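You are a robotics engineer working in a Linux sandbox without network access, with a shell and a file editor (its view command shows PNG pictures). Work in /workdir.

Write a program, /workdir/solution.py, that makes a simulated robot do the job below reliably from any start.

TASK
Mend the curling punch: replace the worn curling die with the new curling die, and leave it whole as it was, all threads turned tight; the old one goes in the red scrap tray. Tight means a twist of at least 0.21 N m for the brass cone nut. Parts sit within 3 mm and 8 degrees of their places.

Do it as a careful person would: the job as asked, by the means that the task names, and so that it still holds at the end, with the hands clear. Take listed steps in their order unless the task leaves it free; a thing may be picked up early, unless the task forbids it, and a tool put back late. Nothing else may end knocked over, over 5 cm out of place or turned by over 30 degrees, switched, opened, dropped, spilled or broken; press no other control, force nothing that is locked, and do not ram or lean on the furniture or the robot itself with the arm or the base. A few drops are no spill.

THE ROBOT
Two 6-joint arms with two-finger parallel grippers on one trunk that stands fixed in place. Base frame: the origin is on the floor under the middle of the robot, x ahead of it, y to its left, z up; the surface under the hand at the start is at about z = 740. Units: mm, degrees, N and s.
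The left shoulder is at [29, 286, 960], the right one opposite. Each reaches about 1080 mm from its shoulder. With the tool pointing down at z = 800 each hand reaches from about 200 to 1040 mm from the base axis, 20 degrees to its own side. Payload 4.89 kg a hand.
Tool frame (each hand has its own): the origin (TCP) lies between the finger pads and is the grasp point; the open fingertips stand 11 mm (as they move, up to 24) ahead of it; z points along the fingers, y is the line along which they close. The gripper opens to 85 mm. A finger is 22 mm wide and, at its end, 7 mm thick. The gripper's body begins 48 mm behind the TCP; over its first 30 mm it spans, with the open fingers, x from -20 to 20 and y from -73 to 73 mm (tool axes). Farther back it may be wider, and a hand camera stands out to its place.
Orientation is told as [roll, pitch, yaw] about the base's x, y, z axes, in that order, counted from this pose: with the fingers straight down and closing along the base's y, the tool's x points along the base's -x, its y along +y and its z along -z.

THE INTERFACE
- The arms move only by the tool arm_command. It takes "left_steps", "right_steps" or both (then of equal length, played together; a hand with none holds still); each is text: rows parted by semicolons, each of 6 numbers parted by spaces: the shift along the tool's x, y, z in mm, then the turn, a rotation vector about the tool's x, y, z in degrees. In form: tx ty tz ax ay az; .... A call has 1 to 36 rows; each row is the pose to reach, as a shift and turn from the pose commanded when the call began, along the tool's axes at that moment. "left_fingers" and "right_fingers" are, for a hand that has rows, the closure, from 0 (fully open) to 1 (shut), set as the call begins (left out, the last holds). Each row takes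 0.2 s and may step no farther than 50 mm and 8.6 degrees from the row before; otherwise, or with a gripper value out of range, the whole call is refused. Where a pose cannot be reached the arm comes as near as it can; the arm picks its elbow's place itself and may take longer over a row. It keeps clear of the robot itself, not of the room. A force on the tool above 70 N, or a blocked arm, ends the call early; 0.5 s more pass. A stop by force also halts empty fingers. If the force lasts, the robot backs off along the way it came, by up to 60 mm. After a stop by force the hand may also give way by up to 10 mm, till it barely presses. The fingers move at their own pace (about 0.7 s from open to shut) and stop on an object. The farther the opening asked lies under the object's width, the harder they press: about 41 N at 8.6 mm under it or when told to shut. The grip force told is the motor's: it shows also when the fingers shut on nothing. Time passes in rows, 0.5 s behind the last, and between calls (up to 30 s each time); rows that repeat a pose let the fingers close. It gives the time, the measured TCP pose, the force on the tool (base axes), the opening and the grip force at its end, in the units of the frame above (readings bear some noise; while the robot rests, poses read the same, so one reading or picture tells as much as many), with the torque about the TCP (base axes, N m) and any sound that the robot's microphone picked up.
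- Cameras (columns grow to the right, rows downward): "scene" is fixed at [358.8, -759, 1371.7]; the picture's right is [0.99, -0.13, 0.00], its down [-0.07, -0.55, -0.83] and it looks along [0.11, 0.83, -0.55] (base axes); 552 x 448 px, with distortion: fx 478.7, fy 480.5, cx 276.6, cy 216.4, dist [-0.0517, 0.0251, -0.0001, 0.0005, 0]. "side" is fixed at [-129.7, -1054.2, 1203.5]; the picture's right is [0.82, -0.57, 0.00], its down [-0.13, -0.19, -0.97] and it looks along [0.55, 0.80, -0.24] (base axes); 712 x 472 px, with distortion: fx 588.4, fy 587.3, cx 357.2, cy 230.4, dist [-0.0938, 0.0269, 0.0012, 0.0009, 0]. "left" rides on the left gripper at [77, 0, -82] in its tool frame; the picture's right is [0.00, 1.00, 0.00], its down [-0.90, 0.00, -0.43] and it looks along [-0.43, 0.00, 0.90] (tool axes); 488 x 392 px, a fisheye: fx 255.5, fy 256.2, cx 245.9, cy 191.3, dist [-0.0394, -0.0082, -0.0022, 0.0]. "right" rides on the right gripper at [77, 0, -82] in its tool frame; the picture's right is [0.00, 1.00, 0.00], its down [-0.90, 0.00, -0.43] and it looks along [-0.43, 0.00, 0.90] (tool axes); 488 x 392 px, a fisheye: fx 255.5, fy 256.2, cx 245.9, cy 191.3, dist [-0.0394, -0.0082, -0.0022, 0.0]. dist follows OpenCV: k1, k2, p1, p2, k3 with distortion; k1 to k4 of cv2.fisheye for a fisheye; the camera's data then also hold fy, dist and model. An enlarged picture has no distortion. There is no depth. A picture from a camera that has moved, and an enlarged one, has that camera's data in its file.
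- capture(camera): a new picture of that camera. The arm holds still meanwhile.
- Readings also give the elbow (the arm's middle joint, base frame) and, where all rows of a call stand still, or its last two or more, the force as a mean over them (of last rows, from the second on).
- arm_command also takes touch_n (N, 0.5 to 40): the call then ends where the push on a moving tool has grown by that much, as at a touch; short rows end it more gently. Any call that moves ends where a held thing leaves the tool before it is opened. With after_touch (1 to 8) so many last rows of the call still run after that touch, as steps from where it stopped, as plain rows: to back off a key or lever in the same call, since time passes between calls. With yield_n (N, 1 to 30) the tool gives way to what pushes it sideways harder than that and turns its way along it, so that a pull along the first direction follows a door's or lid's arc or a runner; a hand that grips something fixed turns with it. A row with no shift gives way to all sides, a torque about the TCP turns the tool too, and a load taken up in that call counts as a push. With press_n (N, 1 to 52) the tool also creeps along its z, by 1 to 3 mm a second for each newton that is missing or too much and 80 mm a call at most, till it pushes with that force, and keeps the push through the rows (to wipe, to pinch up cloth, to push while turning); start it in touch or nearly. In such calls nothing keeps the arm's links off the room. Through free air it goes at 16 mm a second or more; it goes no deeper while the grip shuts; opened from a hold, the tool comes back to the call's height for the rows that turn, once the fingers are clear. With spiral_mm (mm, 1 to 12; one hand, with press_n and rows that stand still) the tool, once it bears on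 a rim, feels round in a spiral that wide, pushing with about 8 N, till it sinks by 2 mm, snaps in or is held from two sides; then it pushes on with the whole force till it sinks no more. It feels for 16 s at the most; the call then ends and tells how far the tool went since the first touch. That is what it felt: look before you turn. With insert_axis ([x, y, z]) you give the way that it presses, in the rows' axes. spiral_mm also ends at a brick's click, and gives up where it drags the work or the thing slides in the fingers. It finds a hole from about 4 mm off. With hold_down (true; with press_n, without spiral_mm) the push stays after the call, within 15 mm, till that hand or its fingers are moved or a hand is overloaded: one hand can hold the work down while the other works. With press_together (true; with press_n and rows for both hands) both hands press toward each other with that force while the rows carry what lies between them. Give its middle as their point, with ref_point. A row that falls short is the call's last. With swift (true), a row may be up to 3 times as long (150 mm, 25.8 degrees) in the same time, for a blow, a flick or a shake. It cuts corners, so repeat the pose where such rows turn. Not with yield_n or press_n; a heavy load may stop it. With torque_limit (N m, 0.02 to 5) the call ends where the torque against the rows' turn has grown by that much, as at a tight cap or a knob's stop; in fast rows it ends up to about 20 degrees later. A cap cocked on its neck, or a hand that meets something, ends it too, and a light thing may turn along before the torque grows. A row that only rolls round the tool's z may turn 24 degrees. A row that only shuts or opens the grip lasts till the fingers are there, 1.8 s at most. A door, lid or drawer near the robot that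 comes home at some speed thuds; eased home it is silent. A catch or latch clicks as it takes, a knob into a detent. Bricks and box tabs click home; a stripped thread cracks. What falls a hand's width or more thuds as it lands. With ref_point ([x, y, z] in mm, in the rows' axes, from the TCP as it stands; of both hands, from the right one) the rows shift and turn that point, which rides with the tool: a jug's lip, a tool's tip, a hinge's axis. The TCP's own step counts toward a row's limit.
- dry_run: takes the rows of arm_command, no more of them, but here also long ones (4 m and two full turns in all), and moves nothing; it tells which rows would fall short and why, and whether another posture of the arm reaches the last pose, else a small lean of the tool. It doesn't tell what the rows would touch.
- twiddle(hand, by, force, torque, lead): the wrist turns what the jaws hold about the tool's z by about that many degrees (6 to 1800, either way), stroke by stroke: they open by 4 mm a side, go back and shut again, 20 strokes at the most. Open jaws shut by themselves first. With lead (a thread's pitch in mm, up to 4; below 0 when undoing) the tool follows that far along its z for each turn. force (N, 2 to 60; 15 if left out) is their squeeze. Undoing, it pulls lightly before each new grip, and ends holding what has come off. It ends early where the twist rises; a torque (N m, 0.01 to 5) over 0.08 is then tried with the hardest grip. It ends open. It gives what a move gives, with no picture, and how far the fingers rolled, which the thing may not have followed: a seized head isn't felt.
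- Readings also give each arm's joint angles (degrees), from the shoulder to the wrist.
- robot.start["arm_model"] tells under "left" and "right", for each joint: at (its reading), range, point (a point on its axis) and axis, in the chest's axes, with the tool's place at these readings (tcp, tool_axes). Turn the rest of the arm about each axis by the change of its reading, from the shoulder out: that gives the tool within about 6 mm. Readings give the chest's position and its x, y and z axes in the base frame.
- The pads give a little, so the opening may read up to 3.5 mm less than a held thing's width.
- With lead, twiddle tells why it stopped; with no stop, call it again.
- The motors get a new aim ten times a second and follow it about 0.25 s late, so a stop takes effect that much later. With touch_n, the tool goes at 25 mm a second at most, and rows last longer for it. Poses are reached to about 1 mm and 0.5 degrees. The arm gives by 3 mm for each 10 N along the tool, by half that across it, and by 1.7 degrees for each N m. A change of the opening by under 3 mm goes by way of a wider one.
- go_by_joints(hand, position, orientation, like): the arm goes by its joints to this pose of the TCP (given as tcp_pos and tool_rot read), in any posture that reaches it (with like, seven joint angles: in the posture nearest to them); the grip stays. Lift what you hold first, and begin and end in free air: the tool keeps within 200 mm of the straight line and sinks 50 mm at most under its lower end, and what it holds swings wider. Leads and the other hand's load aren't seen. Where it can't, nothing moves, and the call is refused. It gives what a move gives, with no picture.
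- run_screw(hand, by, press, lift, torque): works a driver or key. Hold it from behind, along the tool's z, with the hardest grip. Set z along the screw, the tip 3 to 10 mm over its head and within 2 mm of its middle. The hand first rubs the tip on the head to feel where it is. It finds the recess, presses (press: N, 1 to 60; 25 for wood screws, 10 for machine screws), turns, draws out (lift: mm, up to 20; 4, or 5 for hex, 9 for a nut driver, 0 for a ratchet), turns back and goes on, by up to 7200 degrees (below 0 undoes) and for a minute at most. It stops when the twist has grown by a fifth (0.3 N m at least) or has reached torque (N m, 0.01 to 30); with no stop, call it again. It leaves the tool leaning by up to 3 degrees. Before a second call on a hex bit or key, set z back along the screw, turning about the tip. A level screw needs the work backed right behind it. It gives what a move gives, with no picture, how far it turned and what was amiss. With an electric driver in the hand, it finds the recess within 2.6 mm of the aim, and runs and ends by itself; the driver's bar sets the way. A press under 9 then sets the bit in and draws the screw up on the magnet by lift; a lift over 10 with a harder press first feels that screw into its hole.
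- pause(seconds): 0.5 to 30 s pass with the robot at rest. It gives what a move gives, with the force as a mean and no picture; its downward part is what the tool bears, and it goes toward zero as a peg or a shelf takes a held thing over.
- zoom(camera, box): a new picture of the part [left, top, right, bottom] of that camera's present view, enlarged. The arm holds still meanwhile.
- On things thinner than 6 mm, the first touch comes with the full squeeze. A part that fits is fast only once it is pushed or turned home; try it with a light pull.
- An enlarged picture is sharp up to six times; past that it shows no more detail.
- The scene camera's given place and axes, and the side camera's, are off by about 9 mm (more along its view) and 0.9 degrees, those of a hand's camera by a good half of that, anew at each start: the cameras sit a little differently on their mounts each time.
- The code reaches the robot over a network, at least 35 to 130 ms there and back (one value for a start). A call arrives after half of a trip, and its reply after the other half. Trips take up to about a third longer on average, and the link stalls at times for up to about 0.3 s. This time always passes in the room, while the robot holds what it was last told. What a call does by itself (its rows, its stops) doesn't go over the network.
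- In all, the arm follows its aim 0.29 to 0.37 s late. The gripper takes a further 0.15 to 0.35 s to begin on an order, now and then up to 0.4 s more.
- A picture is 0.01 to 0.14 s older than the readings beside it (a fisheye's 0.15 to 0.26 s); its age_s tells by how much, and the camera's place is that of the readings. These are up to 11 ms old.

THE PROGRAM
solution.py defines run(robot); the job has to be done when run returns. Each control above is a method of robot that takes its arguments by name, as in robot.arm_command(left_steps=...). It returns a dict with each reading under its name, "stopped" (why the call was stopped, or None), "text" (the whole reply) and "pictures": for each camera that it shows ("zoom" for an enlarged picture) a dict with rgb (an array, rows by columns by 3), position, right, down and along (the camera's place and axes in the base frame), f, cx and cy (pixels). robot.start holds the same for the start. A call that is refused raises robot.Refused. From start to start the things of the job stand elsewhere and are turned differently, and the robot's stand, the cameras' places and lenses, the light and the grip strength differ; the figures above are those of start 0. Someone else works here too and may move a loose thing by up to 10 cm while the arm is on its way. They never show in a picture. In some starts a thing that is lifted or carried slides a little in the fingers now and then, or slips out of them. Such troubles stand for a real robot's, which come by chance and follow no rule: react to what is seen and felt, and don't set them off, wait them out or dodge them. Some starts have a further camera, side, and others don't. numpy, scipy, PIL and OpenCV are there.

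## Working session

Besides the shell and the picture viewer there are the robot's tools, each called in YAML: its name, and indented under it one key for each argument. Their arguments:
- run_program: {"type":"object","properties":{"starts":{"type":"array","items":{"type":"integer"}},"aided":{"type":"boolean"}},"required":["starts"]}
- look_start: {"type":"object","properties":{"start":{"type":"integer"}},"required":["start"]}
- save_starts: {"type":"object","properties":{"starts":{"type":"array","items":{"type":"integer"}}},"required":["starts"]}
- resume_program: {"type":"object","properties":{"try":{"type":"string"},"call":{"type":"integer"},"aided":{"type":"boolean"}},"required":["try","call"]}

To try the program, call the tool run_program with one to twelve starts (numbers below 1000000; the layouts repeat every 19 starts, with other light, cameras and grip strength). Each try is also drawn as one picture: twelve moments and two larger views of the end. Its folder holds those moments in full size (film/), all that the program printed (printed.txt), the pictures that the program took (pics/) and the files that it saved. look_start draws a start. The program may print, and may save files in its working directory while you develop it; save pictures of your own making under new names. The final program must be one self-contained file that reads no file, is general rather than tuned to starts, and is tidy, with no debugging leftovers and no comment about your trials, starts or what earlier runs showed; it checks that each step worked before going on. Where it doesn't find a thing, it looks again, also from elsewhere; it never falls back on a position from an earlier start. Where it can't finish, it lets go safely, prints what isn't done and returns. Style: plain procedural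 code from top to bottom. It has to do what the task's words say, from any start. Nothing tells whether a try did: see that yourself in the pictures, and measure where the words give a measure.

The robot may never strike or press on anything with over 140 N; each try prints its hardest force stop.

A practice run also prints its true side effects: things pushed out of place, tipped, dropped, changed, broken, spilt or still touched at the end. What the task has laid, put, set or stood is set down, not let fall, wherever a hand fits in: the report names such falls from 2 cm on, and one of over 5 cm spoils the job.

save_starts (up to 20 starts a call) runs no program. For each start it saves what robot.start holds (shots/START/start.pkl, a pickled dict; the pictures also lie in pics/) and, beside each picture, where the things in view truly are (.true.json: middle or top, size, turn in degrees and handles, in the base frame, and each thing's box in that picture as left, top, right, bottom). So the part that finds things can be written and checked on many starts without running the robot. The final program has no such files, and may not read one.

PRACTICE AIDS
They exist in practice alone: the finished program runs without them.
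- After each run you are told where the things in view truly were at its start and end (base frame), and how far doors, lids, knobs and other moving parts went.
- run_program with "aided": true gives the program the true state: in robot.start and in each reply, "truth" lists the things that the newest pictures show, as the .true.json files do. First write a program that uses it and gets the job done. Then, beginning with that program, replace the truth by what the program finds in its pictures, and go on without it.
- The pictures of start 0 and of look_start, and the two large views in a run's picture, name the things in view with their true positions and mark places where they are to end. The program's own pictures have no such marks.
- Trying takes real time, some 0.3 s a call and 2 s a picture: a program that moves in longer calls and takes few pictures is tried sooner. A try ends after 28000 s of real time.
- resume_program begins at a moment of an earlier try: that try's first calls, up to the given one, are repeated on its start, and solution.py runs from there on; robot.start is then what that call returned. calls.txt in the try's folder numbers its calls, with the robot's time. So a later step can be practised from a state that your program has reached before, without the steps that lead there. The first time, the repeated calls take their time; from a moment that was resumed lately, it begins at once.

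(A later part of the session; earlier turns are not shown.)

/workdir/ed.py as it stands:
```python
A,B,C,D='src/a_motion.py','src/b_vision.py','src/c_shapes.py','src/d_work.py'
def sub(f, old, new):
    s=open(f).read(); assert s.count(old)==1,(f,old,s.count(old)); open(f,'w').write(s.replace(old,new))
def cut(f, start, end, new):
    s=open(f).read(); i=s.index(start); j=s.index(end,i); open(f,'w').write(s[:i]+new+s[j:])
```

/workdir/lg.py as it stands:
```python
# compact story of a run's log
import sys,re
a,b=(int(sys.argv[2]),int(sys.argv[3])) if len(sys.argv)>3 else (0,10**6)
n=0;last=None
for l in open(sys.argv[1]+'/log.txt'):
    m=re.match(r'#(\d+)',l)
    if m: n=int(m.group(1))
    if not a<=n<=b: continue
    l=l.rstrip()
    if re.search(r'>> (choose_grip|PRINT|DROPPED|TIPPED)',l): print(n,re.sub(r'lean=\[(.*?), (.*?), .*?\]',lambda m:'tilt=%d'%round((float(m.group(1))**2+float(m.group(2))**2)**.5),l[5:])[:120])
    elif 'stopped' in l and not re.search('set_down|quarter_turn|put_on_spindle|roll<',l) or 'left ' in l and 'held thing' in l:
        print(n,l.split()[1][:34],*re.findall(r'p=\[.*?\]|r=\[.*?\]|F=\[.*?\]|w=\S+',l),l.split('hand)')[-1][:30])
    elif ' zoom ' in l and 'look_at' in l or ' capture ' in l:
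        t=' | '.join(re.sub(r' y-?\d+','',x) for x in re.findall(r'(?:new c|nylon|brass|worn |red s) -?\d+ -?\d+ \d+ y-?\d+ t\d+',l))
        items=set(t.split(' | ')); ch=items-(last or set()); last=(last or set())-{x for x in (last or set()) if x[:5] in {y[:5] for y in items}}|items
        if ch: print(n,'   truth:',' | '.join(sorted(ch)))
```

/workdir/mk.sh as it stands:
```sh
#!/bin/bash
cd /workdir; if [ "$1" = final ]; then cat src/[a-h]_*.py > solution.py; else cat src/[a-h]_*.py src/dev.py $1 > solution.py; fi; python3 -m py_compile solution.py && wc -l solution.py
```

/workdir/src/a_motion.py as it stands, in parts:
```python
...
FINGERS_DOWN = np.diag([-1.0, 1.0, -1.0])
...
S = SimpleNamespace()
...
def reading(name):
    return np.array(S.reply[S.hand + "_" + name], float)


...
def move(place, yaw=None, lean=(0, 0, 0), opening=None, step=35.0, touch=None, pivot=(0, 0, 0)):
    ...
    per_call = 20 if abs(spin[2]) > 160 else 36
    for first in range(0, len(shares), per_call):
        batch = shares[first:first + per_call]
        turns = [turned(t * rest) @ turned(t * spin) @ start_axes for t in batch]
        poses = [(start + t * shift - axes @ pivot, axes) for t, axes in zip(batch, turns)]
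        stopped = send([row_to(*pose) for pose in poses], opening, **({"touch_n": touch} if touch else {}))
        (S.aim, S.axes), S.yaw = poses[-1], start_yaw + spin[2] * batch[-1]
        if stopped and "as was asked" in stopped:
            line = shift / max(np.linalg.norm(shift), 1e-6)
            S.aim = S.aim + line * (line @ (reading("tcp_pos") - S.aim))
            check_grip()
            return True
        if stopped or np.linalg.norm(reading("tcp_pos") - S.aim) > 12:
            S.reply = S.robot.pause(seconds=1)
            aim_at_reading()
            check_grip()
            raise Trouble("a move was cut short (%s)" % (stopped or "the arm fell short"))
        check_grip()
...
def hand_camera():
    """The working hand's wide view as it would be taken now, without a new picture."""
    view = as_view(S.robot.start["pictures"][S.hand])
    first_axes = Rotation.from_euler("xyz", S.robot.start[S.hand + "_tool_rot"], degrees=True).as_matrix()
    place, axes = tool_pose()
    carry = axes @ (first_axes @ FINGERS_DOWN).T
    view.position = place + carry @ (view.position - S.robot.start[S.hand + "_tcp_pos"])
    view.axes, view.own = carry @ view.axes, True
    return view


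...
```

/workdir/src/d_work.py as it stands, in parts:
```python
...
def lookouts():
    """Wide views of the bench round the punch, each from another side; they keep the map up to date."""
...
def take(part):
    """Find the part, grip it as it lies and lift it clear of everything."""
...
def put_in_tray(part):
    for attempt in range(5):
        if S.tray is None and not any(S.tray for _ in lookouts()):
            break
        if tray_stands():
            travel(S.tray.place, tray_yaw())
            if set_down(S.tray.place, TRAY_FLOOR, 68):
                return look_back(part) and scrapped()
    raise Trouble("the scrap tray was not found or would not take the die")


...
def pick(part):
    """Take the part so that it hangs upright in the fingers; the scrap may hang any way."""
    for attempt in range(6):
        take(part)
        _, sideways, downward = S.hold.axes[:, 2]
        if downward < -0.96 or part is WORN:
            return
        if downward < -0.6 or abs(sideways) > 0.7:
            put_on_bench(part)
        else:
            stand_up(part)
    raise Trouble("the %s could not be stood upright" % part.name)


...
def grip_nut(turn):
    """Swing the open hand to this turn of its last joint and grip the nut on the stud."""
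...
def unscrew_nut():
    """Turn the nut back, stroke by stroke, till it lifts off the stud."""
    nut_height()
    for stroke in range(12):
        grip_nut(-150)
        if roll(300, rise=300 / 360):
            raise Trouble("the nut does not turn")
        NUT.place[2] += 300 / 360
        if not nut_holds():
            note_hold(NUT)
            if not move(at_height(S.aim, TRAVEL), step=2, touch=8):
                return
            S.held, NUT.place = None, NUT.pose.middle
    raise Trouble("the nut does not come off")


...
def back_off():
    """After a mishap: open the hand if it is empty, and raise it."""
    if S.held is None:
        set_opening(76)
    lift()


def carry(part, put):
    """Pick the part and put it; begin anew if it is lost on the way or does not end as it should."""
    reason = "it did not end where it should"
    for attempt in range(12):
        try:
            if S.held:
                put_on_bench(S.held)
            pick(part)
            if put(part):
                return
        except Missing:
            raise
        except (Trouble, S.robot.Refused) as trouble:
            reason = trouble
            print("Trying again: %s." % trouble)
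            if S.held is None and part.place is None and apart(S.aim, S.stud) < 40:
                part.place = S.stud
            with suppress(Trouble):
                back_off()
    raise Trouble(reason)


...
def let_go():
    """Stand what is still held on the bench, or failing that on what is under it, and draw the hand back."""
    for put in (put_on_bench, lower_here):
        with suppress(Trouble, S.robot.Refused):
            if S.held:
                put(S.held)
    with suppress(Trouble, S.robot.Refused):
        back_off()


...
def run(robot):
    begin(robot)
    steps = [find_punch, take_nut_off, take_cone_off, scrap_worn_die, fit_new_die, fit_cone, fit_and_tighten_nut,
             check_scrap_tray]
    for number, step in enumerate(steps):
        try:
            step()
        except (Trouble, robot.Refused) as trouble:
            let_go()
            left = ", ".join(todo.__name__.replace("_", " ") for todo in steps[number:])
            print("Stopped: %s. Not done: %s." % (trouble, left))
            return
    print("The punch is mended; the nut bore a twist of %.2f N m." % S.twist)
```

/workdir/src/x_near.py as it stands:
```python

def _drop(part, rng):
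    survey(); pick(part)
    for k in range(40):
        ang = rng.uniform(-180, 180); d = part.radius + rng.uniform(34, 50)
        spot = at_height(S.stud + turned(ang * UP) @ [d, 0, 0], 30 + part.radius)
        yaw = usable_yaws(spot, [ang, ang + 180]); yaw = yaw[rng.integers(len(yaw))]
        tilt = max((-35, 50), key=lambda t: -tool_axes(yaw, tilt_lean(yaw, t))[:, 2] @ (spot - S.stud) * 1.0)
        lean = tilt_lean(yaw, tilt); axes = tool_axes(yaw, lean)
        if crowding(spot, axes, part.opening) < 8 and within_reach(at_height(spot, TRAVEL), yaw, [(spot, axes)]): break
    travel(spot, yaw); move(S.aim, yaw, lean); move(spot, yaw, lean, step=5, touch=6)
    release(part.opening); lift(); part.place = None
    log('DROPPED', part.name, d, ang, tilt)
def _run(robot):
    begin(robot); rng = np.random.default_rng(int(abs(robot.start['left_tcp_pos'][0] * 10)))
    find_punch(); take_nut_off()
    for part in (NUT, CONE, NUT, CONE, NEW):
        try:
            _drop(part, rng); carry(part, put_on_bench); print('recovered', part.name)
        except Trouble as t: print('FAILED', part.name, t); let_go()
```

```bash
cd /workdir && python3 - <<'EOF'
from ed import *
sub(A,'''            line = shift / max(np.linalg.norm(shift), 1e-6)
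            S.aim = S.aim + line * (line @ (reading("tcp_pos") - S.aim))''','''            way = shift / max(np.linalg.norm(shift), 1e-6)
            S.aim = S.aim + way * (way @ (reading("tcp_pos") - S.aim))''')
sub(A,'''    carry = axes @ (first_axes @ FINGERS_DOWN).T
    view.position = place + carry @ (view.position - S.robot.start[S.hand + "_tcp_pos"])
    view.axes, view.own = carry @ view.axes, True''','''    turn = axes @ (first_axes @ FINGERS_DOWN).T
    view.position = place + turn @ (view.position - S.robot.start[S.hand + "_tcp_pos"])
    view.axes, view.own = turn @ view.axes, True''')
sub(D,'''    for attempt in range(5):
        if S.tray is None and not any(S.tray for _ in lookouts()):''','''    for _ in range(5):
        if S.tray is None and not any(S.tray for _ in lookouts()):''')
sub(D,'''    for attempt in range(6):
        take(part)''','''    for _ in range(6):
        take(part)''')
sub(D,'''    for stroke in range(12):
        grip_nut(-150)''','''    for _ in range(12):
        grip_nut(-150)''')
sub(D,'''    for attempt in range(12):
        try:''','''    for _ in range(12):
        try:''')
sub(D,'''        except (Trouble, robot.Refused) as trouble:
            let_go()''','''        except Exception as trouble:
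            let_go()''')
sub(D,'''    for put in (put_on_bench, lower_here):
        with suppress(Trouble, S.robot.Refused):
            if S.held:
                put(S.held)
    with suppress(Trouble, S.robot.Refused):
        back_off()''','''    for put in (put_on_bench, lower_here):
        with suppress(Exception):
            if S.held:
                put(S.held)
    with suppress(Exception):
        back_off()''')
EOF
./mk.sh src/x_near.py
```

```text
1442 solution.py
```

run_program:
  starts: [21,22,48,51]
  aided: true

```text
start 21: the program ran to its end; ended at 297 s after 148 calls; force stops 0; side effects: curl nut on the floor; picture: runs/025_start21/film.png
truly, at the start (base frame, mm): new curling die middle [313.0, 177.0, 748.0], turned 102.0 degrees; nylon pilot cone middle [385.0, 60.0, 835.0], turned -90.0 degrees; brass cone nut middle [385.0, 60.0, 861.0], turned -90.0 degrees; worn curling die middle [385.0, 60.0, 810.0], turned -90.0 degrees; red scrap tray top [418.0, -40.0, 744.0], turned -106.0 degrees; brass ejector middle [537.0, 445.0, 774.0], turned -90.0 degrees; brass ejector middle [595.0, 445.0, 774.0], turned -90.0 degrees; brass ejector middle [479.0, 445.0, 774.0], turned -90.0 degrees; brass ejector middle [653.0, 445.0, 774.0], turned -90.0 degrees; brass ejector middle [711.0, 445.0, 774.0], turned -90.0 degrees; curling punch leaflet middle [635.0, 153.0, 873.0], turned -98.0 degrees; nylon cup mould middle [592.0, 528.0, 764.0], turned -90.0 degrees; nylon cup mould middle [495.0, 528.0, 764.0], turned -90.0 degrees; blue clamp bell middle [695.0, 524.0, 765.0], turned -90.0 degrees; red scrap tray middle [418.0, -40.0, 751.0], turned -106.0 degrees; five-cup stack middle [600.0, -330.0, 773.0],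 turned -140.0 degrees
truly, at the end (base frame, mm): new curling die middle [313.0, 177.0, 748.0], turned 102.0 degrees; nylon pilot cone middle [385.0, 60.0, 835.0], turned -90.0 degrees; brass cone nut middle [-2896.0, -2161.0, 16.0], turned 26.0 degrees; worn curling die middle [385.0, 60.0, 810.0], turned -90.0 degrees; red scrap tray top [418.0, -40.0, 744.0], turned -106.0 degrees; red scrap tray middle [418.0, -40.0, 751.0], turned -106.0 degrees; curling punch leaflet middle [635.0, 153.0, 873.0], turned -98.0 degrees; five-cup stack middle [570.0, -425.0, 773.0], turned -70.0 degrees; brass ejector middle [479.0, 445.0, 774.0], turned -90.0 degrees; five-cup stack middle [600.0, -330.0, 773.0], turned -140.0 degrees; five-cup stack middle [675.0, -415.0, 773.0], turned -15.0 degrees; brass ejector middle [537.0, 445.0, 774.0], turned -90.0 degrees
Trying again: the brass cone nut slipped out of the fingers.
Traceback (most recent call last):
  File "solution.py", line 1420, in run
    try: _run(_Proxy(robot))
         ~~~~^^^^^^^^^^^^^^^
  File "solution.py", line 1438, in _run
    find_punch(); take_nut_off()
                  ~~~~~~~~~~~~^^
  File "solution.py", line 1293, in take_nut_off
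    carry(NUT, put_on_bench)
    ~~~~~^^^^^^^^^^^^^^^^^^^
  File "solution.py", line 1276, in carry
    pick(part)
    ~~~~^^^^^^
  File "solution.py", line 1123, in pick
    take(part)
    ~~~~^^^^^^
  File "solution.py", line 971, in take
    raise Missing("the %s was not found or could not be gripped" % part.name)
<run_path>.Missing: the brass cone nut was not found or could not be gripped
robot time 297.1 real 365

start 22: the program ran to its end; ended at 818 s after 393 calls; force stops 0; side effects: none; picture: runs/025_start22/film.png
truly, at the start (base frame, mm): new curling die middle [432.0, 70.0, 748.0], turned -169.0 degrees; nylon pilot cone middle [435.0, -40.0, 835.0], turned -90.0 degrees; brass cone nut middle [435.0, -40.0, 861.0], turned -90.0 degrees; worn curling die middle [435.0, -40.0, 810.0], turned -90.0 degrees; red scrap tray top [438.0, -169.0, 744.0], turned -87.0 degrees; five-cup stack middle [650.0, -430.0, 773.0], turned -140.0 degrees; curling punch leaflet middle [662.0, 15.0, 873.0], turned -86.0 degrees; five-cup stack middle [755.0, -420.0, 773.0], turned -90.0 degrees; five-cup stack middle [620.0, -525.0, 773.0], turned -70.0 degrees; five-cup stack middle [725.0, -515.0, 773.0], turned -15.0 degrees; brass ejector middle [587.0, 345.0, 774.0], turned -90.0 degrees; brass ejector middle [529.0, 345.0, 774.0], turned -90.0 degrees; brass ejector middle [645.0, 345.0, 774.0], turned -90.0 degrees; brass ejector middle [703.0, 345.0, 774.0], turned -90.0 degrees; brass ejector middle [761.0, 345.0, 774.0], turned -90.0 degrees; nylon cup mould middle [545.0, 428.0, 764.0], turned -90.0 degrees
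truly, at the end (base frame, mm): new curling die middle [424.0, 72.0, 748.0], turned 35.0 degrees; nylon pilot cone middle [375.0, 147.0, 757.0], turned 159.0 degrees; brass cone nut middle [308.0, 97.0, 749.0], turned -75.0 degrees; worn curling die middle [435.0, -41.0, 814.0], turned -90.0 degrees; red scrap tray top [435.0, -171.0, 744.0], turned -85.0 degrees; curling punch leaflet middle [662.0, 15.0, 873.0], turned -86.0 degrees; red scrap tray middle [435.0, -171.0, 751.0], turned -85.0 degrees; brass ejector middle [529.0, 345.0, 774.0], turned -90.0 degrees; brass ejector middle [587.0, 345.0, 774.0], turned -90.0 degrees; brass ejector middle [645.0, 345.0, 774.0], turned -90.0 degrees; nylon cup mould middle [545.0, 428.0, 764.0], turned -90.0 degrees; nylon cup mould middle [545.0, 525.0, 764.0], turned -90.0 degrees; brass ejector middle [703.0, 345.0, 774.0], turned -90.0 degrees; nylon cup mould middle [642.0, 525.0, 764.0], turned -90.0 degrees; nylon cup mould middle [642.0, 428.0, 764.0], turned -90.0 degrees; brass ejector middle [761.0, 345.0, 774.0], turned -90.0 degrees
FAILED brass cone nut the brass cone nut slipped out of the fingers
recovered pilot cone
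FAILED brass cone nut the brass cone nut slipped out of the fingers
FAILED pilot cone the pilot cone slipped out of the fingers
recovered new die
robot time 818.0 real 1006

start 48: the program ran to its end; ended at 922 s after 454 calls; force stops 0; side effects: none; picture: runs/025_start48/film.png
truly, at the start (base frame, mm): new curling die middle [352.0, 67.0, 748.0], turned 67.0 degrees; nylon pilot cone middle [385.0, -90.0, 835.0], turned -90.0 degrees; brass cone nut middle [385.0, -90.0, 861.0], turned -90.0 degrees; worn curling die middle [385.0, -90.0, 810.0], turned -90.0 degrees; red scrap tray top [374.0, -198.0, 744.0], turned -90.0 degrees; curling punch leaflet middle [627.0, -50.0, 873.0], turned -91.0 degrees; brass ejector middle [595.0, 295.0, 774.0], turned -90.0 degrees; brass ejector middle [653.0, 295.0, 774.0], turned -90.0 degrees; brass ejector middle [537.0, 295.0, 774.0], turned -90.0 degrees; brass ejector middle [711.0, 295.0, 774.0], turned -90.0 degrees; brass ejector middle [479.0, 295.0, 774.0], turned -90.0 degrees; five-cup stack middle [600.0, -480.0, 773.0], turned -140.0 degrees; five-cup stack middle [705.0, -470.0, 773.0], turned -90.0 degrees; nylon cup mould middle [592.0, 378.0, 764.0], turned -90.0 degrees; blue clamp bell middle [695.0, 374.0, 765.0], turned -90.0 degrees; nylon cup mould middle [495.0, 378.0, 764.0], turned -90.0 degrees
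truly, at the end (base frame, mm): new curling die middle [339.0, 31.0, 748.0], turned 81.0 degrees; nylon pilot cone middle [417.0, 138.0, 757.0], turned -179.0 degrees; brass cone nut middle [430.0, 15.0, 749.0], turned -39.0 degrees; worn curling die middle [385.0, -90.0, 810.0], turned -90.0 degrees; red scrap tray top [375.0, -197.0, 744.0], turned -90.0 degrees; red scrap tray middle [375.0, -197.0, 751.0], turned -90.0 degrees; curling punch leaflet middle [627.0, -50.0, 873.0], turned -91.0 degrees; brass ejector middle [479.0, 295.0, 774.0], turned -90.0 degrees; brass ejector middle [537.0, 295.0, 774.0], turned -90.0 degrees; brass ejector middle [595.0, 295.0, 774.0], turned -90.0 degrees; nylon cup mould middle [495.0, 475.0, 764.0], turned -90.0 degrees; nylon cup mould middle [495.0, 378.0, 764.0], turned -90.0 degrees; nylon cup mould middle [592.0, 475.0, 764.0], turned -90.0 degrees; brass ejector middle [653.0, 295.0, 774.0], turned -90.0 degrees; nylon cup mould middle [592.0, 378.0, 764.0], turned -90.0 degrees; nylon cup mould middle [689.0, 475.0, 764.0], turned -90.0 degrees
recovered brass cone nut
recovered pilot cone
recovered brass cone nut
recovered pilot cone
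recovered new die
robot time 922.1 real 1064

start 51: the program ran to its end; ended at 975 s after 476 calls; force stops 0; side effects: none; picture: runs/025_start51/film.png
truly, at the start (base frame, mm): new curling die middle [261.0, 23.0, 748.0], turned -36.0 degrees; nylon pilot cone middle [385.0, 10.0, 835.0], turned -90.0 degrees; brass cone nut middle [385.0, 10.0, 861.0], turned -90.0 degrees; worn curling die middle [385.0, 10.0, 810.0], turned -90.0 degrees; red scrap tray top [317.0, -104.0, 744.0], turned -71.0 degrees; brass ejector middle [711.0, 395.0, 774.0], turned -90.0 degrees; brass ejector middle [653.0, 395.0, 774.0], turned -90.0 degrees; brass ejector middle [595.0, 395.0, 774.0], turned -90.0 degrees; curling punch leaflet middle [586.0, 120.0, 873.0], turned -84.0 degrees; brass ejector middle [537.0, 395.0, 774.0], turned -90.0 degrees; blue clamp bell middle [695.0, 474.0, 765.0], turned -90.0 degrees; brass ejector middle [479.0, 395.0, 774.0], turned -90.0 degrees; nylon cup mould middle [592.0, 478.0, 764.0], turned -90.0 degrees; five-cup stack middle [600.0, -380.0, 773.0], turned -140.0 degrees; five-cup stack middle [705.0, -370.0, 773.0], turned -90.0 degrees; five-cup stack middle [675.0, -465.0, 773.0], turned -15.0 degrees
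truly, at the end (base frame, mm): new curling die middle [418.0, 119.0, 748.0], turned 102.0 degrees; nylon pilot cone middle [373.0, 200.0, 757.0], turned 103.0 degrees; brass cone nut middle [337.0, 127.0, 749.0], turned -31.0 degrees; worn curling die middle [385.0, 10.0, 810.0], turned -90.0 degrees; red scrap tray top [316.0, -104.0, 744.0], turned -72.0 degrees; curling punch leaflet middle [586.0, 120.0, 873.0], turned -84.0 degrees; red scrap tray middle [316.0, -104.0, 751.0], turned -72.0 degrees; brass ejector middle [479.0, 395.0, 774.0], turned -90.0 degrees; brass ejector middle [537.0, 395.0, 774.0], turned -90.0 degrees; brass ejector middle [595.0, 395.0, 774.0], turned -90.0 degrees; five-cup stack middle [570.0, -475.0, 773.0], turned -70.0 degrees; nylon cup mould middle [495.0, 478.0, 764.0], turned -90.0 degrees; five-cup stack middle [600.0, -380.0, 773.0], turned -140.0 degrees; nylon cup mould middle [592.0, 478.0, 764.0], turned -90.0 degrees; brass ejector middle [711.0, 395.0, 774.0], turned -90.0 degrees; five-cup stack middle [675.0, -465.0, 773.0], turned -15.0 degrees
recovered brass cone nut
recovered pilot cone
recovered brass cone nut
recovered pilot cone
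recovered new die
robot time 974.8 real 1087
```

```bash
cd /workdir && python3 lg.py runs/025_start21 | cut -c1-230 | sed -n '1,200p' | grep -n -i -E "slip|thud|sound|PRINT|put_at|travel<put|unscrew" | tail -30; grep -n -E "thud|sound|click" runs/025_start21/log.txt | cut -c1-400 | head
```

```text
2:97  PRINT Trying again: the brass cone nut slipped out of the fingers.
5:148  PRINT robot time 297.1 real 365
99:#97 move<unscrew_nut<take<pick t=176.7 p=[384.5, 59.6, 929.8] r=[0.0, 0.1, 117.4] F=[-0.2, -0.6, -0.5] T=[-0.02, 0.0, 0.04] w=0.1 g=31.0 heard: thud
101:#98 set_opening<back_off<carry<take_nut_off t=178.4 p=[384.4, 59.6, 929.4] r=[0.1, 0.0, 117.5] F=[-0.9, 0.3, -0.2] T=[-0.02, 0.05, 0.02] w=76.0 g=0.1 heard: thud, thud
```

View /workdir/runs/025_start21/film.png

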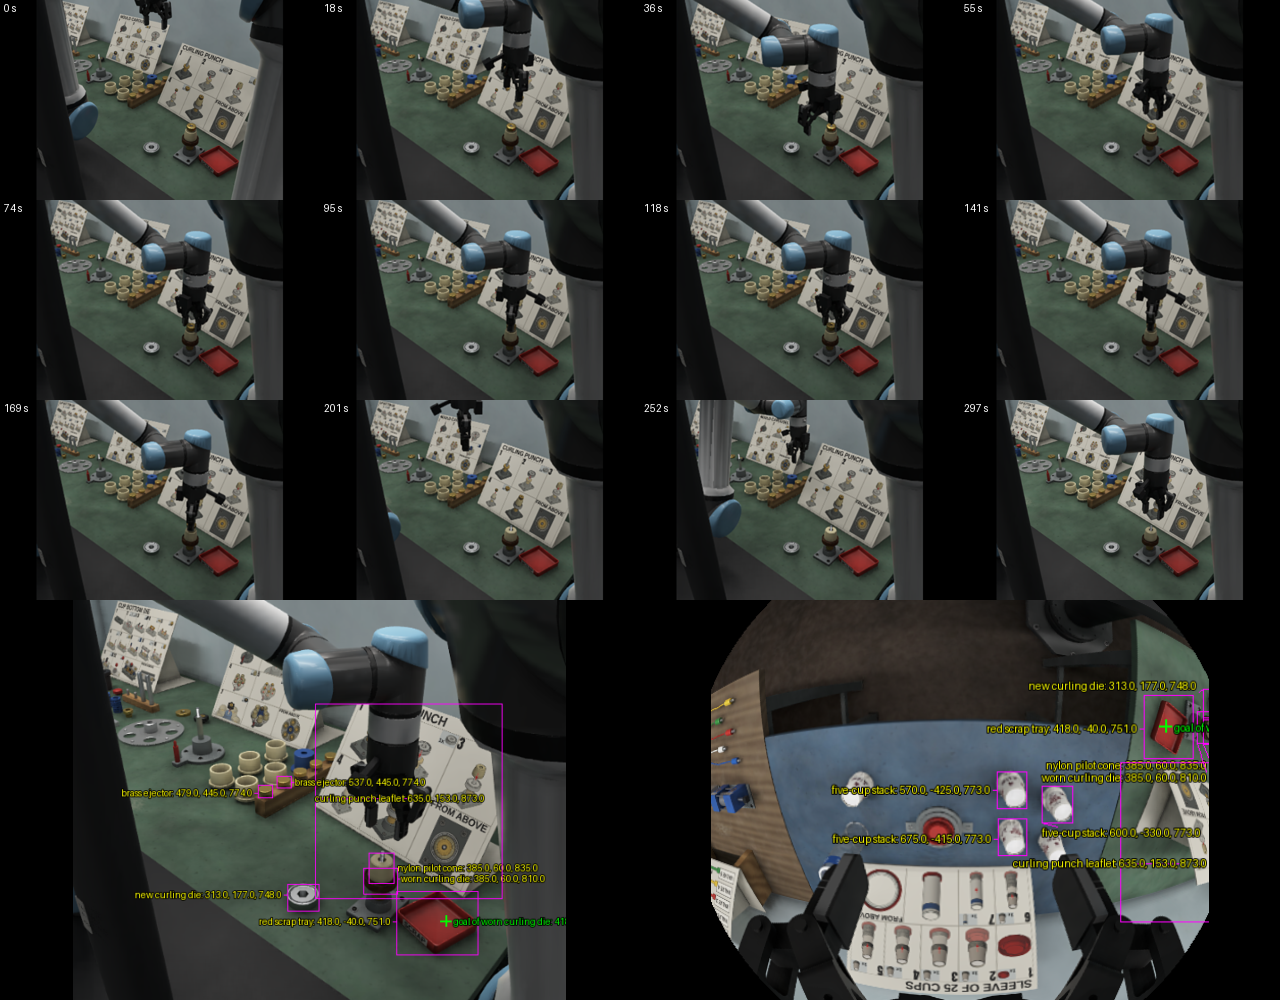

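```bash
cd /workdir && for d in runs/0*; do n=$(grep -c "slipped out" $d/printed.txt 2>/dev/null); if [ "${n:-0}" -gt 0 ]; then echo "$d slips=$n $(grep -h -E 'Stopped|mended|Missing' $d/printed.txt | cut -c1-110 | tail -1)"; fi; done; ls runs | wc -l
```

```text
runs/016_start19 slips=2 
runs/016_start29 slips=4 
runs/017_start0 slips=1 The punch is mended; the nut bore a twist of 0.34 N m.
runs/017_start19 slips=1 The punch is mended; the nut bore a twist of 0.37 N m.
runs/018_start31 slips=1 Stopped: the new die does not go down the spindle. Not done: fit new die, fit cone, fit and tighten nut, check
runs/018_start35 slips=2 The punch is mended; the nut bore a twist of 0.31 N m.
runs/021_start31 slips=1 Stopped: a move was cut short (the arm fell short). Not done: take cone off, scrap worn die, fit new die, fit 
runs/021_start43 slips=2 The punch is mended; the nut bore a twist of 0.36 N m.
runs/023_start21 slips=3 
runs/023_start22 slips=3 
runs/024_start31 slips=3 The punch is mended; the nut bore a twist of 0.38 N m.
runs/024_start48 slips=5 The punch is mended; the nut bore a twist of 0.35 N m.
runs/025_start21 slips=1 <run_path>.Missing: the brass cone nut was not found or could not be gripped
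runs/025_start22 slips=3 
76
```

```bash
cd /workdir && grep -n -E "worn" runs/025_start22/log.txt | awk -F'worn ' '{split($2,a,"|"); if (a[1]!=p) print substr($1,1,70), "WORN", a[1]; p=a[1]}' | head -20; python3 lg.py runs/025_start22 | cut -c1-200 | grep -i -E "PRINT|DROP" | head -30
```

```text
6:#6 capture wide_view<find_punch new c 432 70 748 y-169 t0 | nylon 43 WORN  435 -40 810 y-90 t0 
211:#190 capture wide_view<lookouts<part_places<take new c 432 70 748  WORN  435 -40 810 y-90 t0
216:#193 zoom close_view<look_at<take<pick new c 432 70 748 y-169 t0 | WORN  435 -40 810 y-90 t0 
234:#205 capture wide_view<put_at<put_on_bench<pick new c 432 70 748 y WORN  435 -41 814 y-90 t10 
124  PRINT FAILED brass cone nut the brass cone nut slipped out of the fingers
142  DROPPED pilot cone 57.182190991084894 90.8482513229049 -35
236  PRINT recovered pilot cone
297  PRINT FAILED brass cone nut the brass cone nut slipped out of the fingers
315  PRINT FAILED pilot cone the pilot cone slipped out of the fingers
343  DROPPED new die 77.29433890892338 -72.95239625548334 -35
393  PRINT recovered new die
393  PRINT robot time 818.0 real 1006
```

```bash
cd /workdir && sed -n '205,236p' runs/025_start22/log.txt | cut -c1-260; echo; for d in runs/0*; do grep -h -B0 -E "w=0\.[0-9] g=|thud|left the tool|leaves" $d/log.txt 2>/dev/null | grep -v "set_opening" | cut -c1-260 | sed "s|^|$d |"; done | head -60
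```

```text
#183 move<reach_for<take<pick t=414.0 p=[428.8, 9.7, 822.8] r=[0.1, 35.0, -83.7] F=[-0.7, -0.3, 0.0] T=[0.0, 0.02, -0.01] w=57.5 g=0.1 
#184 move<reach_for<take<pick t=415.1 p=[428.9, 10.3, 820.4] r=[0.1, 34.8, -83.7] F=[1.3, 2.1, 2.1] T=[-0.09, 0.0, 0.04] w=58.1 g=0.0 stopped in row 3 (right hand): TOUCH
#185 set_opening<take<pick<carry t=416.0 p=[428.7, 10.3, 820.5] r=[0.1, 34.8, -83.7] F=[0.4, 1.5, -0.3] T=[-0.09, 0.0, 0.04] w=58.1 g=0.1 
#186 move<lift<take<pick t=418.3 p=[429.1, 9.1, 931.6] r=[0.1, 35.0, -83.7] F=[-0.5, 0.3, -1.0] T=[-0.02, 0.01, -0.05] w=58.1 g=0.0 
#187 move<travel<lookouts<part_places t=420.6 p=[429.0, 10.3, 1130.2] r=[-0.1, 0.0, -84.0] F=[-0.7, 0.3, 0.0] T=[-0.06, 0.01, -0.01] w=58.1 g=0.1 
#188 move<travel<lookouts<part_places t=422.8 p=[394.4, 129.4, 1130.3] r=[0.0, -0.1, -39.8] F=[0.5, 0.6, 0.3] T=[-0.02, 0.0, -0.01] w=58.1 g=0.1 
#190 capture wide_view<lookouts<part_places<take new c 432 70 748 y-169 t0 | nylon 429 9 767 y177 t42 | brass 340 -37 749 y-36 t180 | worn  435 -40 810 y-90 t0
   >> find_tray place=[435.17, -163.85, 750.97] yaw=0 
   >> part_guesses pilot cone [[427.17, 16.15, 773.97], [339.17, -23.85, 773.97], [743.17, 324.15, 773.97], [591.17, 142.15, 773.97]] 
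   >> clear_yaw [-75.00, 17.65] 
#191 move<travel<take<pick t=427.5 p=[427.9, 16.9, 930.7] r=[-0.1, 0.0, -74.9] F=[-0.2, 0.1, 0.2] T=[-0.02, 0.02, -0.02] w=61.3 g=0.1 
#193 zoom close_view<look_at<take<pick new c 432 70 748 y-169 t0 | nylon 429 9 767 y177 t42 | brass 340 -37 749 y-36 t180 | worn  435 -40 810 y-90 t0 | red s 438 -169 751 y-87 t0
   >> fit_resting pilot cone middle=[429.36, 10.68, 766.97] axes=[0.0, 0.0, -1.0] match=0.71 
   >> fit_resting pilot cone middle=[431.32, 1.26, 760.74] axes=[0.12, -0.98, -0.14] match=0.47 
   >> fit_resting pilot cone middle=[428.85, 8.95, 767.33] axes=[-0.07, 0.65, 0.76] match=1.01 
#194 dry within_reach<choose_grip<take<pick every row is in reach
   >> choose_grip pilot cone yaw=-84.03 lean=[-23.87, -2.5, -0.0] opening=58.00 cost=17.85 
#195 move<reach_for<take<pick t=460.6 p=[428.8, 8.5, 930.4] r=[0.0, -24.0, -84.0] F=[0.3, 0.1, 0.4] T=[0.0, 0.02, 0.01] w=57.9 g=0.2 
#196 move<reach_for<take<pick t=465.6 p=[428.7, 8.0, 824.8] r=[-0.1, -24.0, -84.0] F=[0.2, -0.2, 0.0] T=[-0.01, 0.01, 0.0] w=57.9 g=0.0 
#198 zoom close_view<look_at<reach_for<take new c 432 70 748 y-169 t0 | nylon 429 9 767 y177 t42 | brass 340 -37 749 y-36 t180 | worn  435 -40 810 y-90 t0 | red s 438 -169 751 y-87 t0
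   >> fit_resting pilot cone middle=[428.92, 10.8, 756.97] axes=[0.0, 0.0, -1.0] match=0.51 
   >> fit_resting pilot cone middle=[424.4, 4.2, 761.93] axes=[-0.96, 0.25, -0.14] match=0.56 
   >> fit_resting pilot cone middle=[427.56, 8.41, 766.22] axes=[0.01, 0.67, 0.75] match=1.03 
#199 move<reach_for<take<pick t=479.3 p=[427.3, 7.7, 823.7] r=[-0.1, -24.0, -84.0] F=[0.8, 0.8, 0.2] T=[-0.02, 0.02, -0.01] w=57.9 g=0.0 
#200 move<reach_for<take<pick t=482.2 p=[427.8, 6.9, 770.2] r=[-0.1, -24.0, -84.0] F=[-0.5, -0.5, 1.5] T=[0.0, 0.04, -0.02] w=57.9 g=0.1 
#201 set_opening<grip<reach_for<take t=484.1 p=[427.2, 7.9, 771.4] r=[-0.5, -24.0, -84.1] F=[-2.8, 0.4, 6.1] T=[-0.04, 0.17, -0.02] w=43.9 g=36.9 
#202 move<lift<take<pick t=487.0 p=[427.5, 8.4, 929.5] r=[0.0, -24.2, -84.0] F=[-0.1, 1.1, -1.1] T=[0.01, -0.01, -0.02] w=43.4 g=37.2 
   >> clear_yaw [-90.00, 0.00] 
#203 move<travel<put_at<put_on_bench t=489.0 p=[380.3, 144.0, 929.4] r=[0.1, -0.3, -89.9] F=[-0.2, -1.0, -0.4] T=[0.01, -0.02, -0.01] w=43.4 g=37.5 
#205 capture wide_view<put_at<put_on_bench<pick new c 432 70 748 y-169 t0 | nylon 380 145 925 y159 t12 | brass 340 -37 749 y-36 t180 | worn  435 -41 814 y-90 t10 | red s 438 -169 751 y-87 t0
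#206 zoom close_view<look_in_hand<set_down<put_at new c 432 70 748 y-169 t0 | nylon 380 145 925 y159 t12 | brass 340 -37 749 y-36 t180 | worn  435 -41 814 y-90 t10 | red s 438 -169 751 y-87 t0
   >> fit_held pilot cone middle=[1.44, 0.06, 4.1] axes=[-0.12, -0.01, -0.99] match=0.57 

runs/013_start0 #90 move<travel<put_on_bench<carry t=189.8 p=[485.4, -5.9, 912.6] r=[0.1, 0.0, 16.8] F=[0.7, 0.3, 0.7] T=[0.01, -0.01, 0.02] w=0.1 g=28.7 heard: thud stopped in row 20 (right hand): the held thing left the tool; the commanded pose is now the measured one
runs/015_start21 #114 move<travel<put_on_bench<carry t=207.8 p=[279.7, -32.1, 911.5] r=[0.1, -0.1, 0.1] F=[0.2, -0.1, -0.7] T=[-0.02, 0.0, 0.03] w=0.0 g=31.1 heard: thud stopped in row 6 (left hand): the held thing left the tool
runs/015_start27 #168 move<lift<pick<carry t=303.2 p=[414.6, 214.4, 853.1] r=[-0.1, 0.0, -0.3] F=[-0.6, 0.6, -0.4] T=[-0.01, -0.03, -0.03] w=0.0 g=32.3 stopped in row 8 (left hand): the held thing left the tool
runs/015_start29 #169 move<lift<pick<carry t=286.8 p=[351.6, 66.5, 911.4] r=[0.2, -0.1, 0.1] F=[0.1, -0.8, 0.5] T=[0.01, -0.03, 0.03] w=0.2 g=30.3 stopped in row 10 (right hand): the held thing left the tool
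runs/016_start19 #243 move<travel<put_at t=453.2 p=[555.6, -84.4, 917.3] r=[0.0, 0.0, -40.3] F=[0.3, -0.7, -1.4] T=[-0.03, 0.01, 0.02] w=0.0 g=27.7 heard: thud stopped in row 10 (right hand): the held thing left the tool
runs/016_start19 --
runs/016_start19 #303 move<travel<put_at<stand_up t=574.6 p=[382.1, -17.7, 917.4] r=[-0.2, 0.1, 59.9] F=[-0.3, 0.2, -1.0] T=[0.0, -0.01, 0.0] w=0.0 g=22.6 heard: thud, thud stopped in row 9 (right hand): the held thing left the tool
runs/016_start29 #145 move<lift<take<pick t=253.4 p=[295.7, -10.1, 918.2] r=[-0.2, 0.0, 0.1] F=[0.3, 0.4, -0.9] T=[0.0, -0.03, 0.0] w=0.4 g=31.4 heard: thud
runs/016_start29 --
runs/016_start29 #244 move<lift<take<pick t=433.7 p=[280.0, -28.7, 879.0] r=[0.0, 0.2, 60.1] F=[-0.7, 0.8, 0.6] T=[0.02, -0.06, 0.0] w=0.1 g=34.5 stopped in row 9 (right hand): the held thing left the tool
runs/016_start29 --
runs/016_start29 #343 move<lift<back_off<carry t=618.8 p=[264.1, 138.3, 823.5] r=[0.3, -23.7, 75.1] F=[-1.5, 0.6, 0.0] T=[0.02, 0.0, -0.02] w=0.0 g=30.9 stopped in row 5 (right hand): the held thing left the tool
runs/016_start29 #345 move<travel<lookouts<part_places t=623.2 p=[264.0, 138.7, 1129.6] r=[-0.3, 0.0, 75.1] F=[0.9, 0.5, 0.1] T=[0.01, -0.02, -0.02] w=0.0 g=30.4 
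runs/016_start29 #346 move<travel<lookouts<part_places t=626.1 p=[385.3, -89.2, 1131.1] r=[0.1, 0.0, -0.1] F=[0.2, 0.1, 0.5] T=[-0.03, 0.02, -0.02] w=0.0 g=30.6 
runs/016_start29 --
runs/016_start29 #411 move<lift<take<pick t=756.5 p=[421.3, 13.9, 898.2] r=[0.0, -0.1, 30.2] F=[-0.3, -0.8, 0.8] T=[-0.01, 0.02, 0.02] w=0.0 g=35.1 stopped in row 10 (right hand): the held thing left the tool
runs/016_start29 --
runs/016_start29 #433 move<travel<put_at t=795.8 p=[316.3, 148.6, 917.4] r=[0.2, 0.0, -63.3] F=[-0.5, 0.0, -0.5] T=[0.01, 0.05, -0.02] w=0.0 g=31.4 heard: thud stopped in row 10 (right hand): the held thing left the tool
runs/017_start0 #212 move<lift<take<pick t=402.2 p=[574.4, -229.3, 914.8] r=[-0.1, -0.2, 0.0] F=[0.3, -0.3, 0.4] T=[-0.01, -0.04, 0.01] w=0.1 g=29.4 stopped in row 10 (right hand): the held thing left the tool
runs/017_start19 #185 move<bring<set_down<put_at t=325.2 p=[576.9, -169.9, 818.7] r=[0.0, -0.1, -0.1] F=[0.1, -0.1, 0.1] T=[0.0, -0.01, 0.0] w=0.0 g=22.4 heard: thud stopped in row 6 (right hand): the held thing left the tool
runs/018_start31 #145 move<lift<take<pick t=257.8 p=[485.5, -89.9, 869.9] r=[0.1, -0.1, 0.0] F=[-1.0, -0.1, 0.0] T=[-0.16, 0.02, -0.01] w=11.9 g=44.4 stopped in row 11 (right hand): the held thing left the tool
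runs/018_start35 #120 move<travel<put_at<put_on_bench t=219.7 p=[432.8, -138.7, 917.8] r=[0.2, 0.1, -15.0] F=[0.6, -1.1, -0.1] T=[0.01, 0.02, 0.01] w=0.0 g=30.8 heard: thud stopped in row 5 (right hand): the held thing left the tool
runs/018_start35 --
runs/018_start35 #136 move<lift<take<pick t=246.2 p=[434.0, -141.6, 911.1] r=[-0.1, -0.2, -14.9] F=[0.0, -0.4, 0.4] T=[0.02, 0.01, 0.03] w=0.0 g=28.1 stopped in row 10 (right hand): the held thing left the tool
runs/021_start31 #127 move<lift<set_down<put_at t=225.7 p=[435.1, 101.7, 869.2] r=[-0.1, -5.8, 0.1] F=[0.7, 0.8, 0.3] T=[-0.03, 0.05, 0.0] w=0.0 g=15.8 stopped in row 6 (right hand): the held thing left the tool
runs/021_start43 #174 move<lift<take<pick t=315.9 p=[531.2, 269.0, 870.8] r=[-0.2, -0.3, 0.1] F=[-0.6, -0.8, -0.2] T=[0.0, -0.04, 0.01] w=0.0 g=26.8 stopped in row 8 (left hand): the held thing left the tool
runs/021_start43 --
runs/021_start43 #191 move<lift<take<pick t=345.9 p=[531.8, 269.0, 870.3] r=[-0.1, -0.2, 0.0] F=[-0.1, -0.6, 0.4] T=[-0.03, -0.03, 0.0] w=0.0 g=24.2 stopped in row 8 (left hand): the held thing left the tool
runs/023_start21 #126 move<travel t=228.4 p=[407.6, 132.2, 930.3] r=[-0.1, 0.1, -84.8] F=[0.5, -1.0, 0.7] T=[0.02, -0.02, 0.0] w=0.1 g=31.1 heard: thud stopped in row 14 (left hand): the held thing left the tool
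runs/023_start21 --
runs/023_start21 #390 move<travel<put_at<put_on_bench t=1114.3 p=[340.4, 164.8, 929.1] r=[0.0, -0.2, -44.8] F=[0.2, -0.4, -1.0] T=[0.02, 0.01, -0.02] w=0.1 g=28.1 heard: thud stopped in row 7 (left hand): the held thing left the tool
runs/023_start21 --
runs/023_start21 #445 move<lift<take<pick t=1228.2 p=[433.7, 365.1, 930.3] r=[0.1, -0.1, -74.8] F=[0.3, 0.4, 0.3] T=[0.01, 0.01, -0.02] w=0.0 g=29.0 heard: thud stopped in row 11 (left hand): the held thing left the tool
runs/023_start22 #102 move<bring<set_down<put_at t=184.2 p=[339.2, 36.3, 806.1] r=[0.0, -2.2, 75.1] F=[0.1, -0.8, 0.1] T=[0.03, 0.01, 0.0] w=0.0 g=30.9 heard: thud stopped in row 7 (right hand): the held thing left the tool
runs/023_start22 --
runs/023_start22 #121 move<lift<take<pick t=220.1 p=[308.1, -43.0, 918.9] r=[0.3, 0.0, 0.1] F=[-1.6, 0.2, -0.3] T=[0.01, 0.0, 0.01] w=0.0 g=28.3 stopped in row 10 (right hand): the held thing left the tool
runs/023_start22 --
runs/023_start22 #454 move<lift<take<pick t=939.5 p=[402.7, -92.7, 925.4] r=[0.1, -12.1, 89.8] F=[-0.5, -0.1, -0.5] T=[-0.02, 0.01, 0.01] w=0.0 g=30.9 stopped in row 11 (right hand): the held thing left the tool
runs/024_start31 #125 move<bring<set_down<put_at t=223.5 p=[436.8, 102.4, 825.8] r=[-0.2, 0.3, 0.1] F=[1.1, 0.7, 0.3] T=[-0.01, 0.06, -0.01] w=0.2 g=36.1 heard: thud stopped in row 7 (right hand): the held thing left the tool
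runs/024_start31 --
runs/024_start31 #260 move<lift<take<pick t=478.8 p=[496.4, 42.9, 929.7] r=[-0.2, -0.1, 0.1] F=[0.1, -0.9, 0.7] T=[-0.01, 0.0, -0.02] w=0.0 g=36.3 heard: thud
runs/024_start31 --
runs/024_start31 #277 move<lift<take<pick t=524.6 p=[505.5, 33.8, 900.9] r=[0.0, -0.1, -38.9] F=[0.4, -0.3, 0.8] T=[-0.03, 0.01, 0.01] w=0.0 g=36.3 stopped in row 9 (right hand): the held thing left the tool
runs/024_start48 #242 move<lift<take<pick t=446.6 p=[429.3, 15.6, 870.9] r=[0.1, -0.1, 15.1] F=[-0.9, -0.5, 0.3] T=[-0.01, -0.01, 0.03] w=0.0 g=33.2 stopped in row 8 (right hand): the held thing left the tool
runs/024_start48 --
runs/024_start48 #261 move<lift<take<pick t=480.3 p=[424.0, 14.4, 910.1] r=[0.1, -0.2, 15.0] F=[0.5, 0.6, 0.8] T=[0.02, 0.05, -0.03] w=0.0 g=32.8 stopped in row 10 (right hand): the held thing left the tool
runs/024_start48 --
runs/024_start48 #280 move<lift<take<pick t=514.0 p=[423.2, 3.2, 876.3] r=[0.1, 0.0, 30.0] F=[0.0, -0.1, -0.3] T=[0.02, -0.01, -0.01] w=0.0 g=31.5 stopped in row 8 (right hand): the held thing left the tool
runs/024_start48 --
runs/024_start48 #299 move<lift<take<pick t=549.1 p=[425.7, 2.7, 896.6] r=[0.0, -0.1, -74.9] F=[0.7, 0.3, 0.0] T=[0.01, 0.04, 0.04] w=0.0 g=32.8 stopped in row 9 (right hand): the held thing left the tool
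runs/024_start48 --
runs/024_start48 #321 move<travel<put_at<stand_up t=616.4 p=[380.8, 15.0, 929.0] r=[-6.2, -7.2, 9.5] F=[0.3, -0.9, 0.1] T=[-0.02, -0.01, -0.02] w=0.0 g=32.6 stopped in row 16 (right hand): the held thing left the tool
runs/025_start21 #97 move<unscrew_nut<take<pick t=176.7 p=[384.5, 59.6, 929.8] r=[0.0, 0.1, 117.4] F=[-0.2, -0.6, -0.5] T=[-0.02, 0.0, 0.04] w=0.1 g=31.0 heard: thud
runs/025_start21 --
runs/025_start22 #124 move<lift<take<pick t=223.2 p=[339.9, 37.5, 929.2] r=[0.1, -0.2, -0.1] F=[0.1, -0.2, 0.3] T=[0.01, 0.01, 0.01] w=15.8 g=1.9 heard: thud
runs/025_start22 --
runs/025_start22 #297 move<quarter_turn<stand_up<pick t=617.2 p=[306.0, 105.4, 780.5] r=[0.0, 55.2, 75.3] F=[-0.7, 0.4, 3.8] T=[-0.04, 0.02, 0.04] w=0.0 g=27.3 
runs/025_start22 --
runs/025_start22 #315 move<lift<take<pick t=651.0 p=[378.1, 143.9, 880.6] r=[0.1, 0.0, -15.1] F=[0.2, 0.6, 0.3] T=[0.02, -0.02, 0.0] w=0.2 g=30.4 stopped in row 9 (right hand): the held thing left the tool
```

```bash
cd /workdir && ./mk.sh final && cp solution.py old/solution_v1.py && grep -n -E "truth|pickle|open\(|log\(" solution.py | head
```

```text
1364 solution.py
292:        logs, glare = np.log(image + 4), band(image[..., :2].min(-1), 240, 999, 10)
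488:    logs = np.log(sample(view.rgb.astype(np.float32), project(view, points)) + 4)
```

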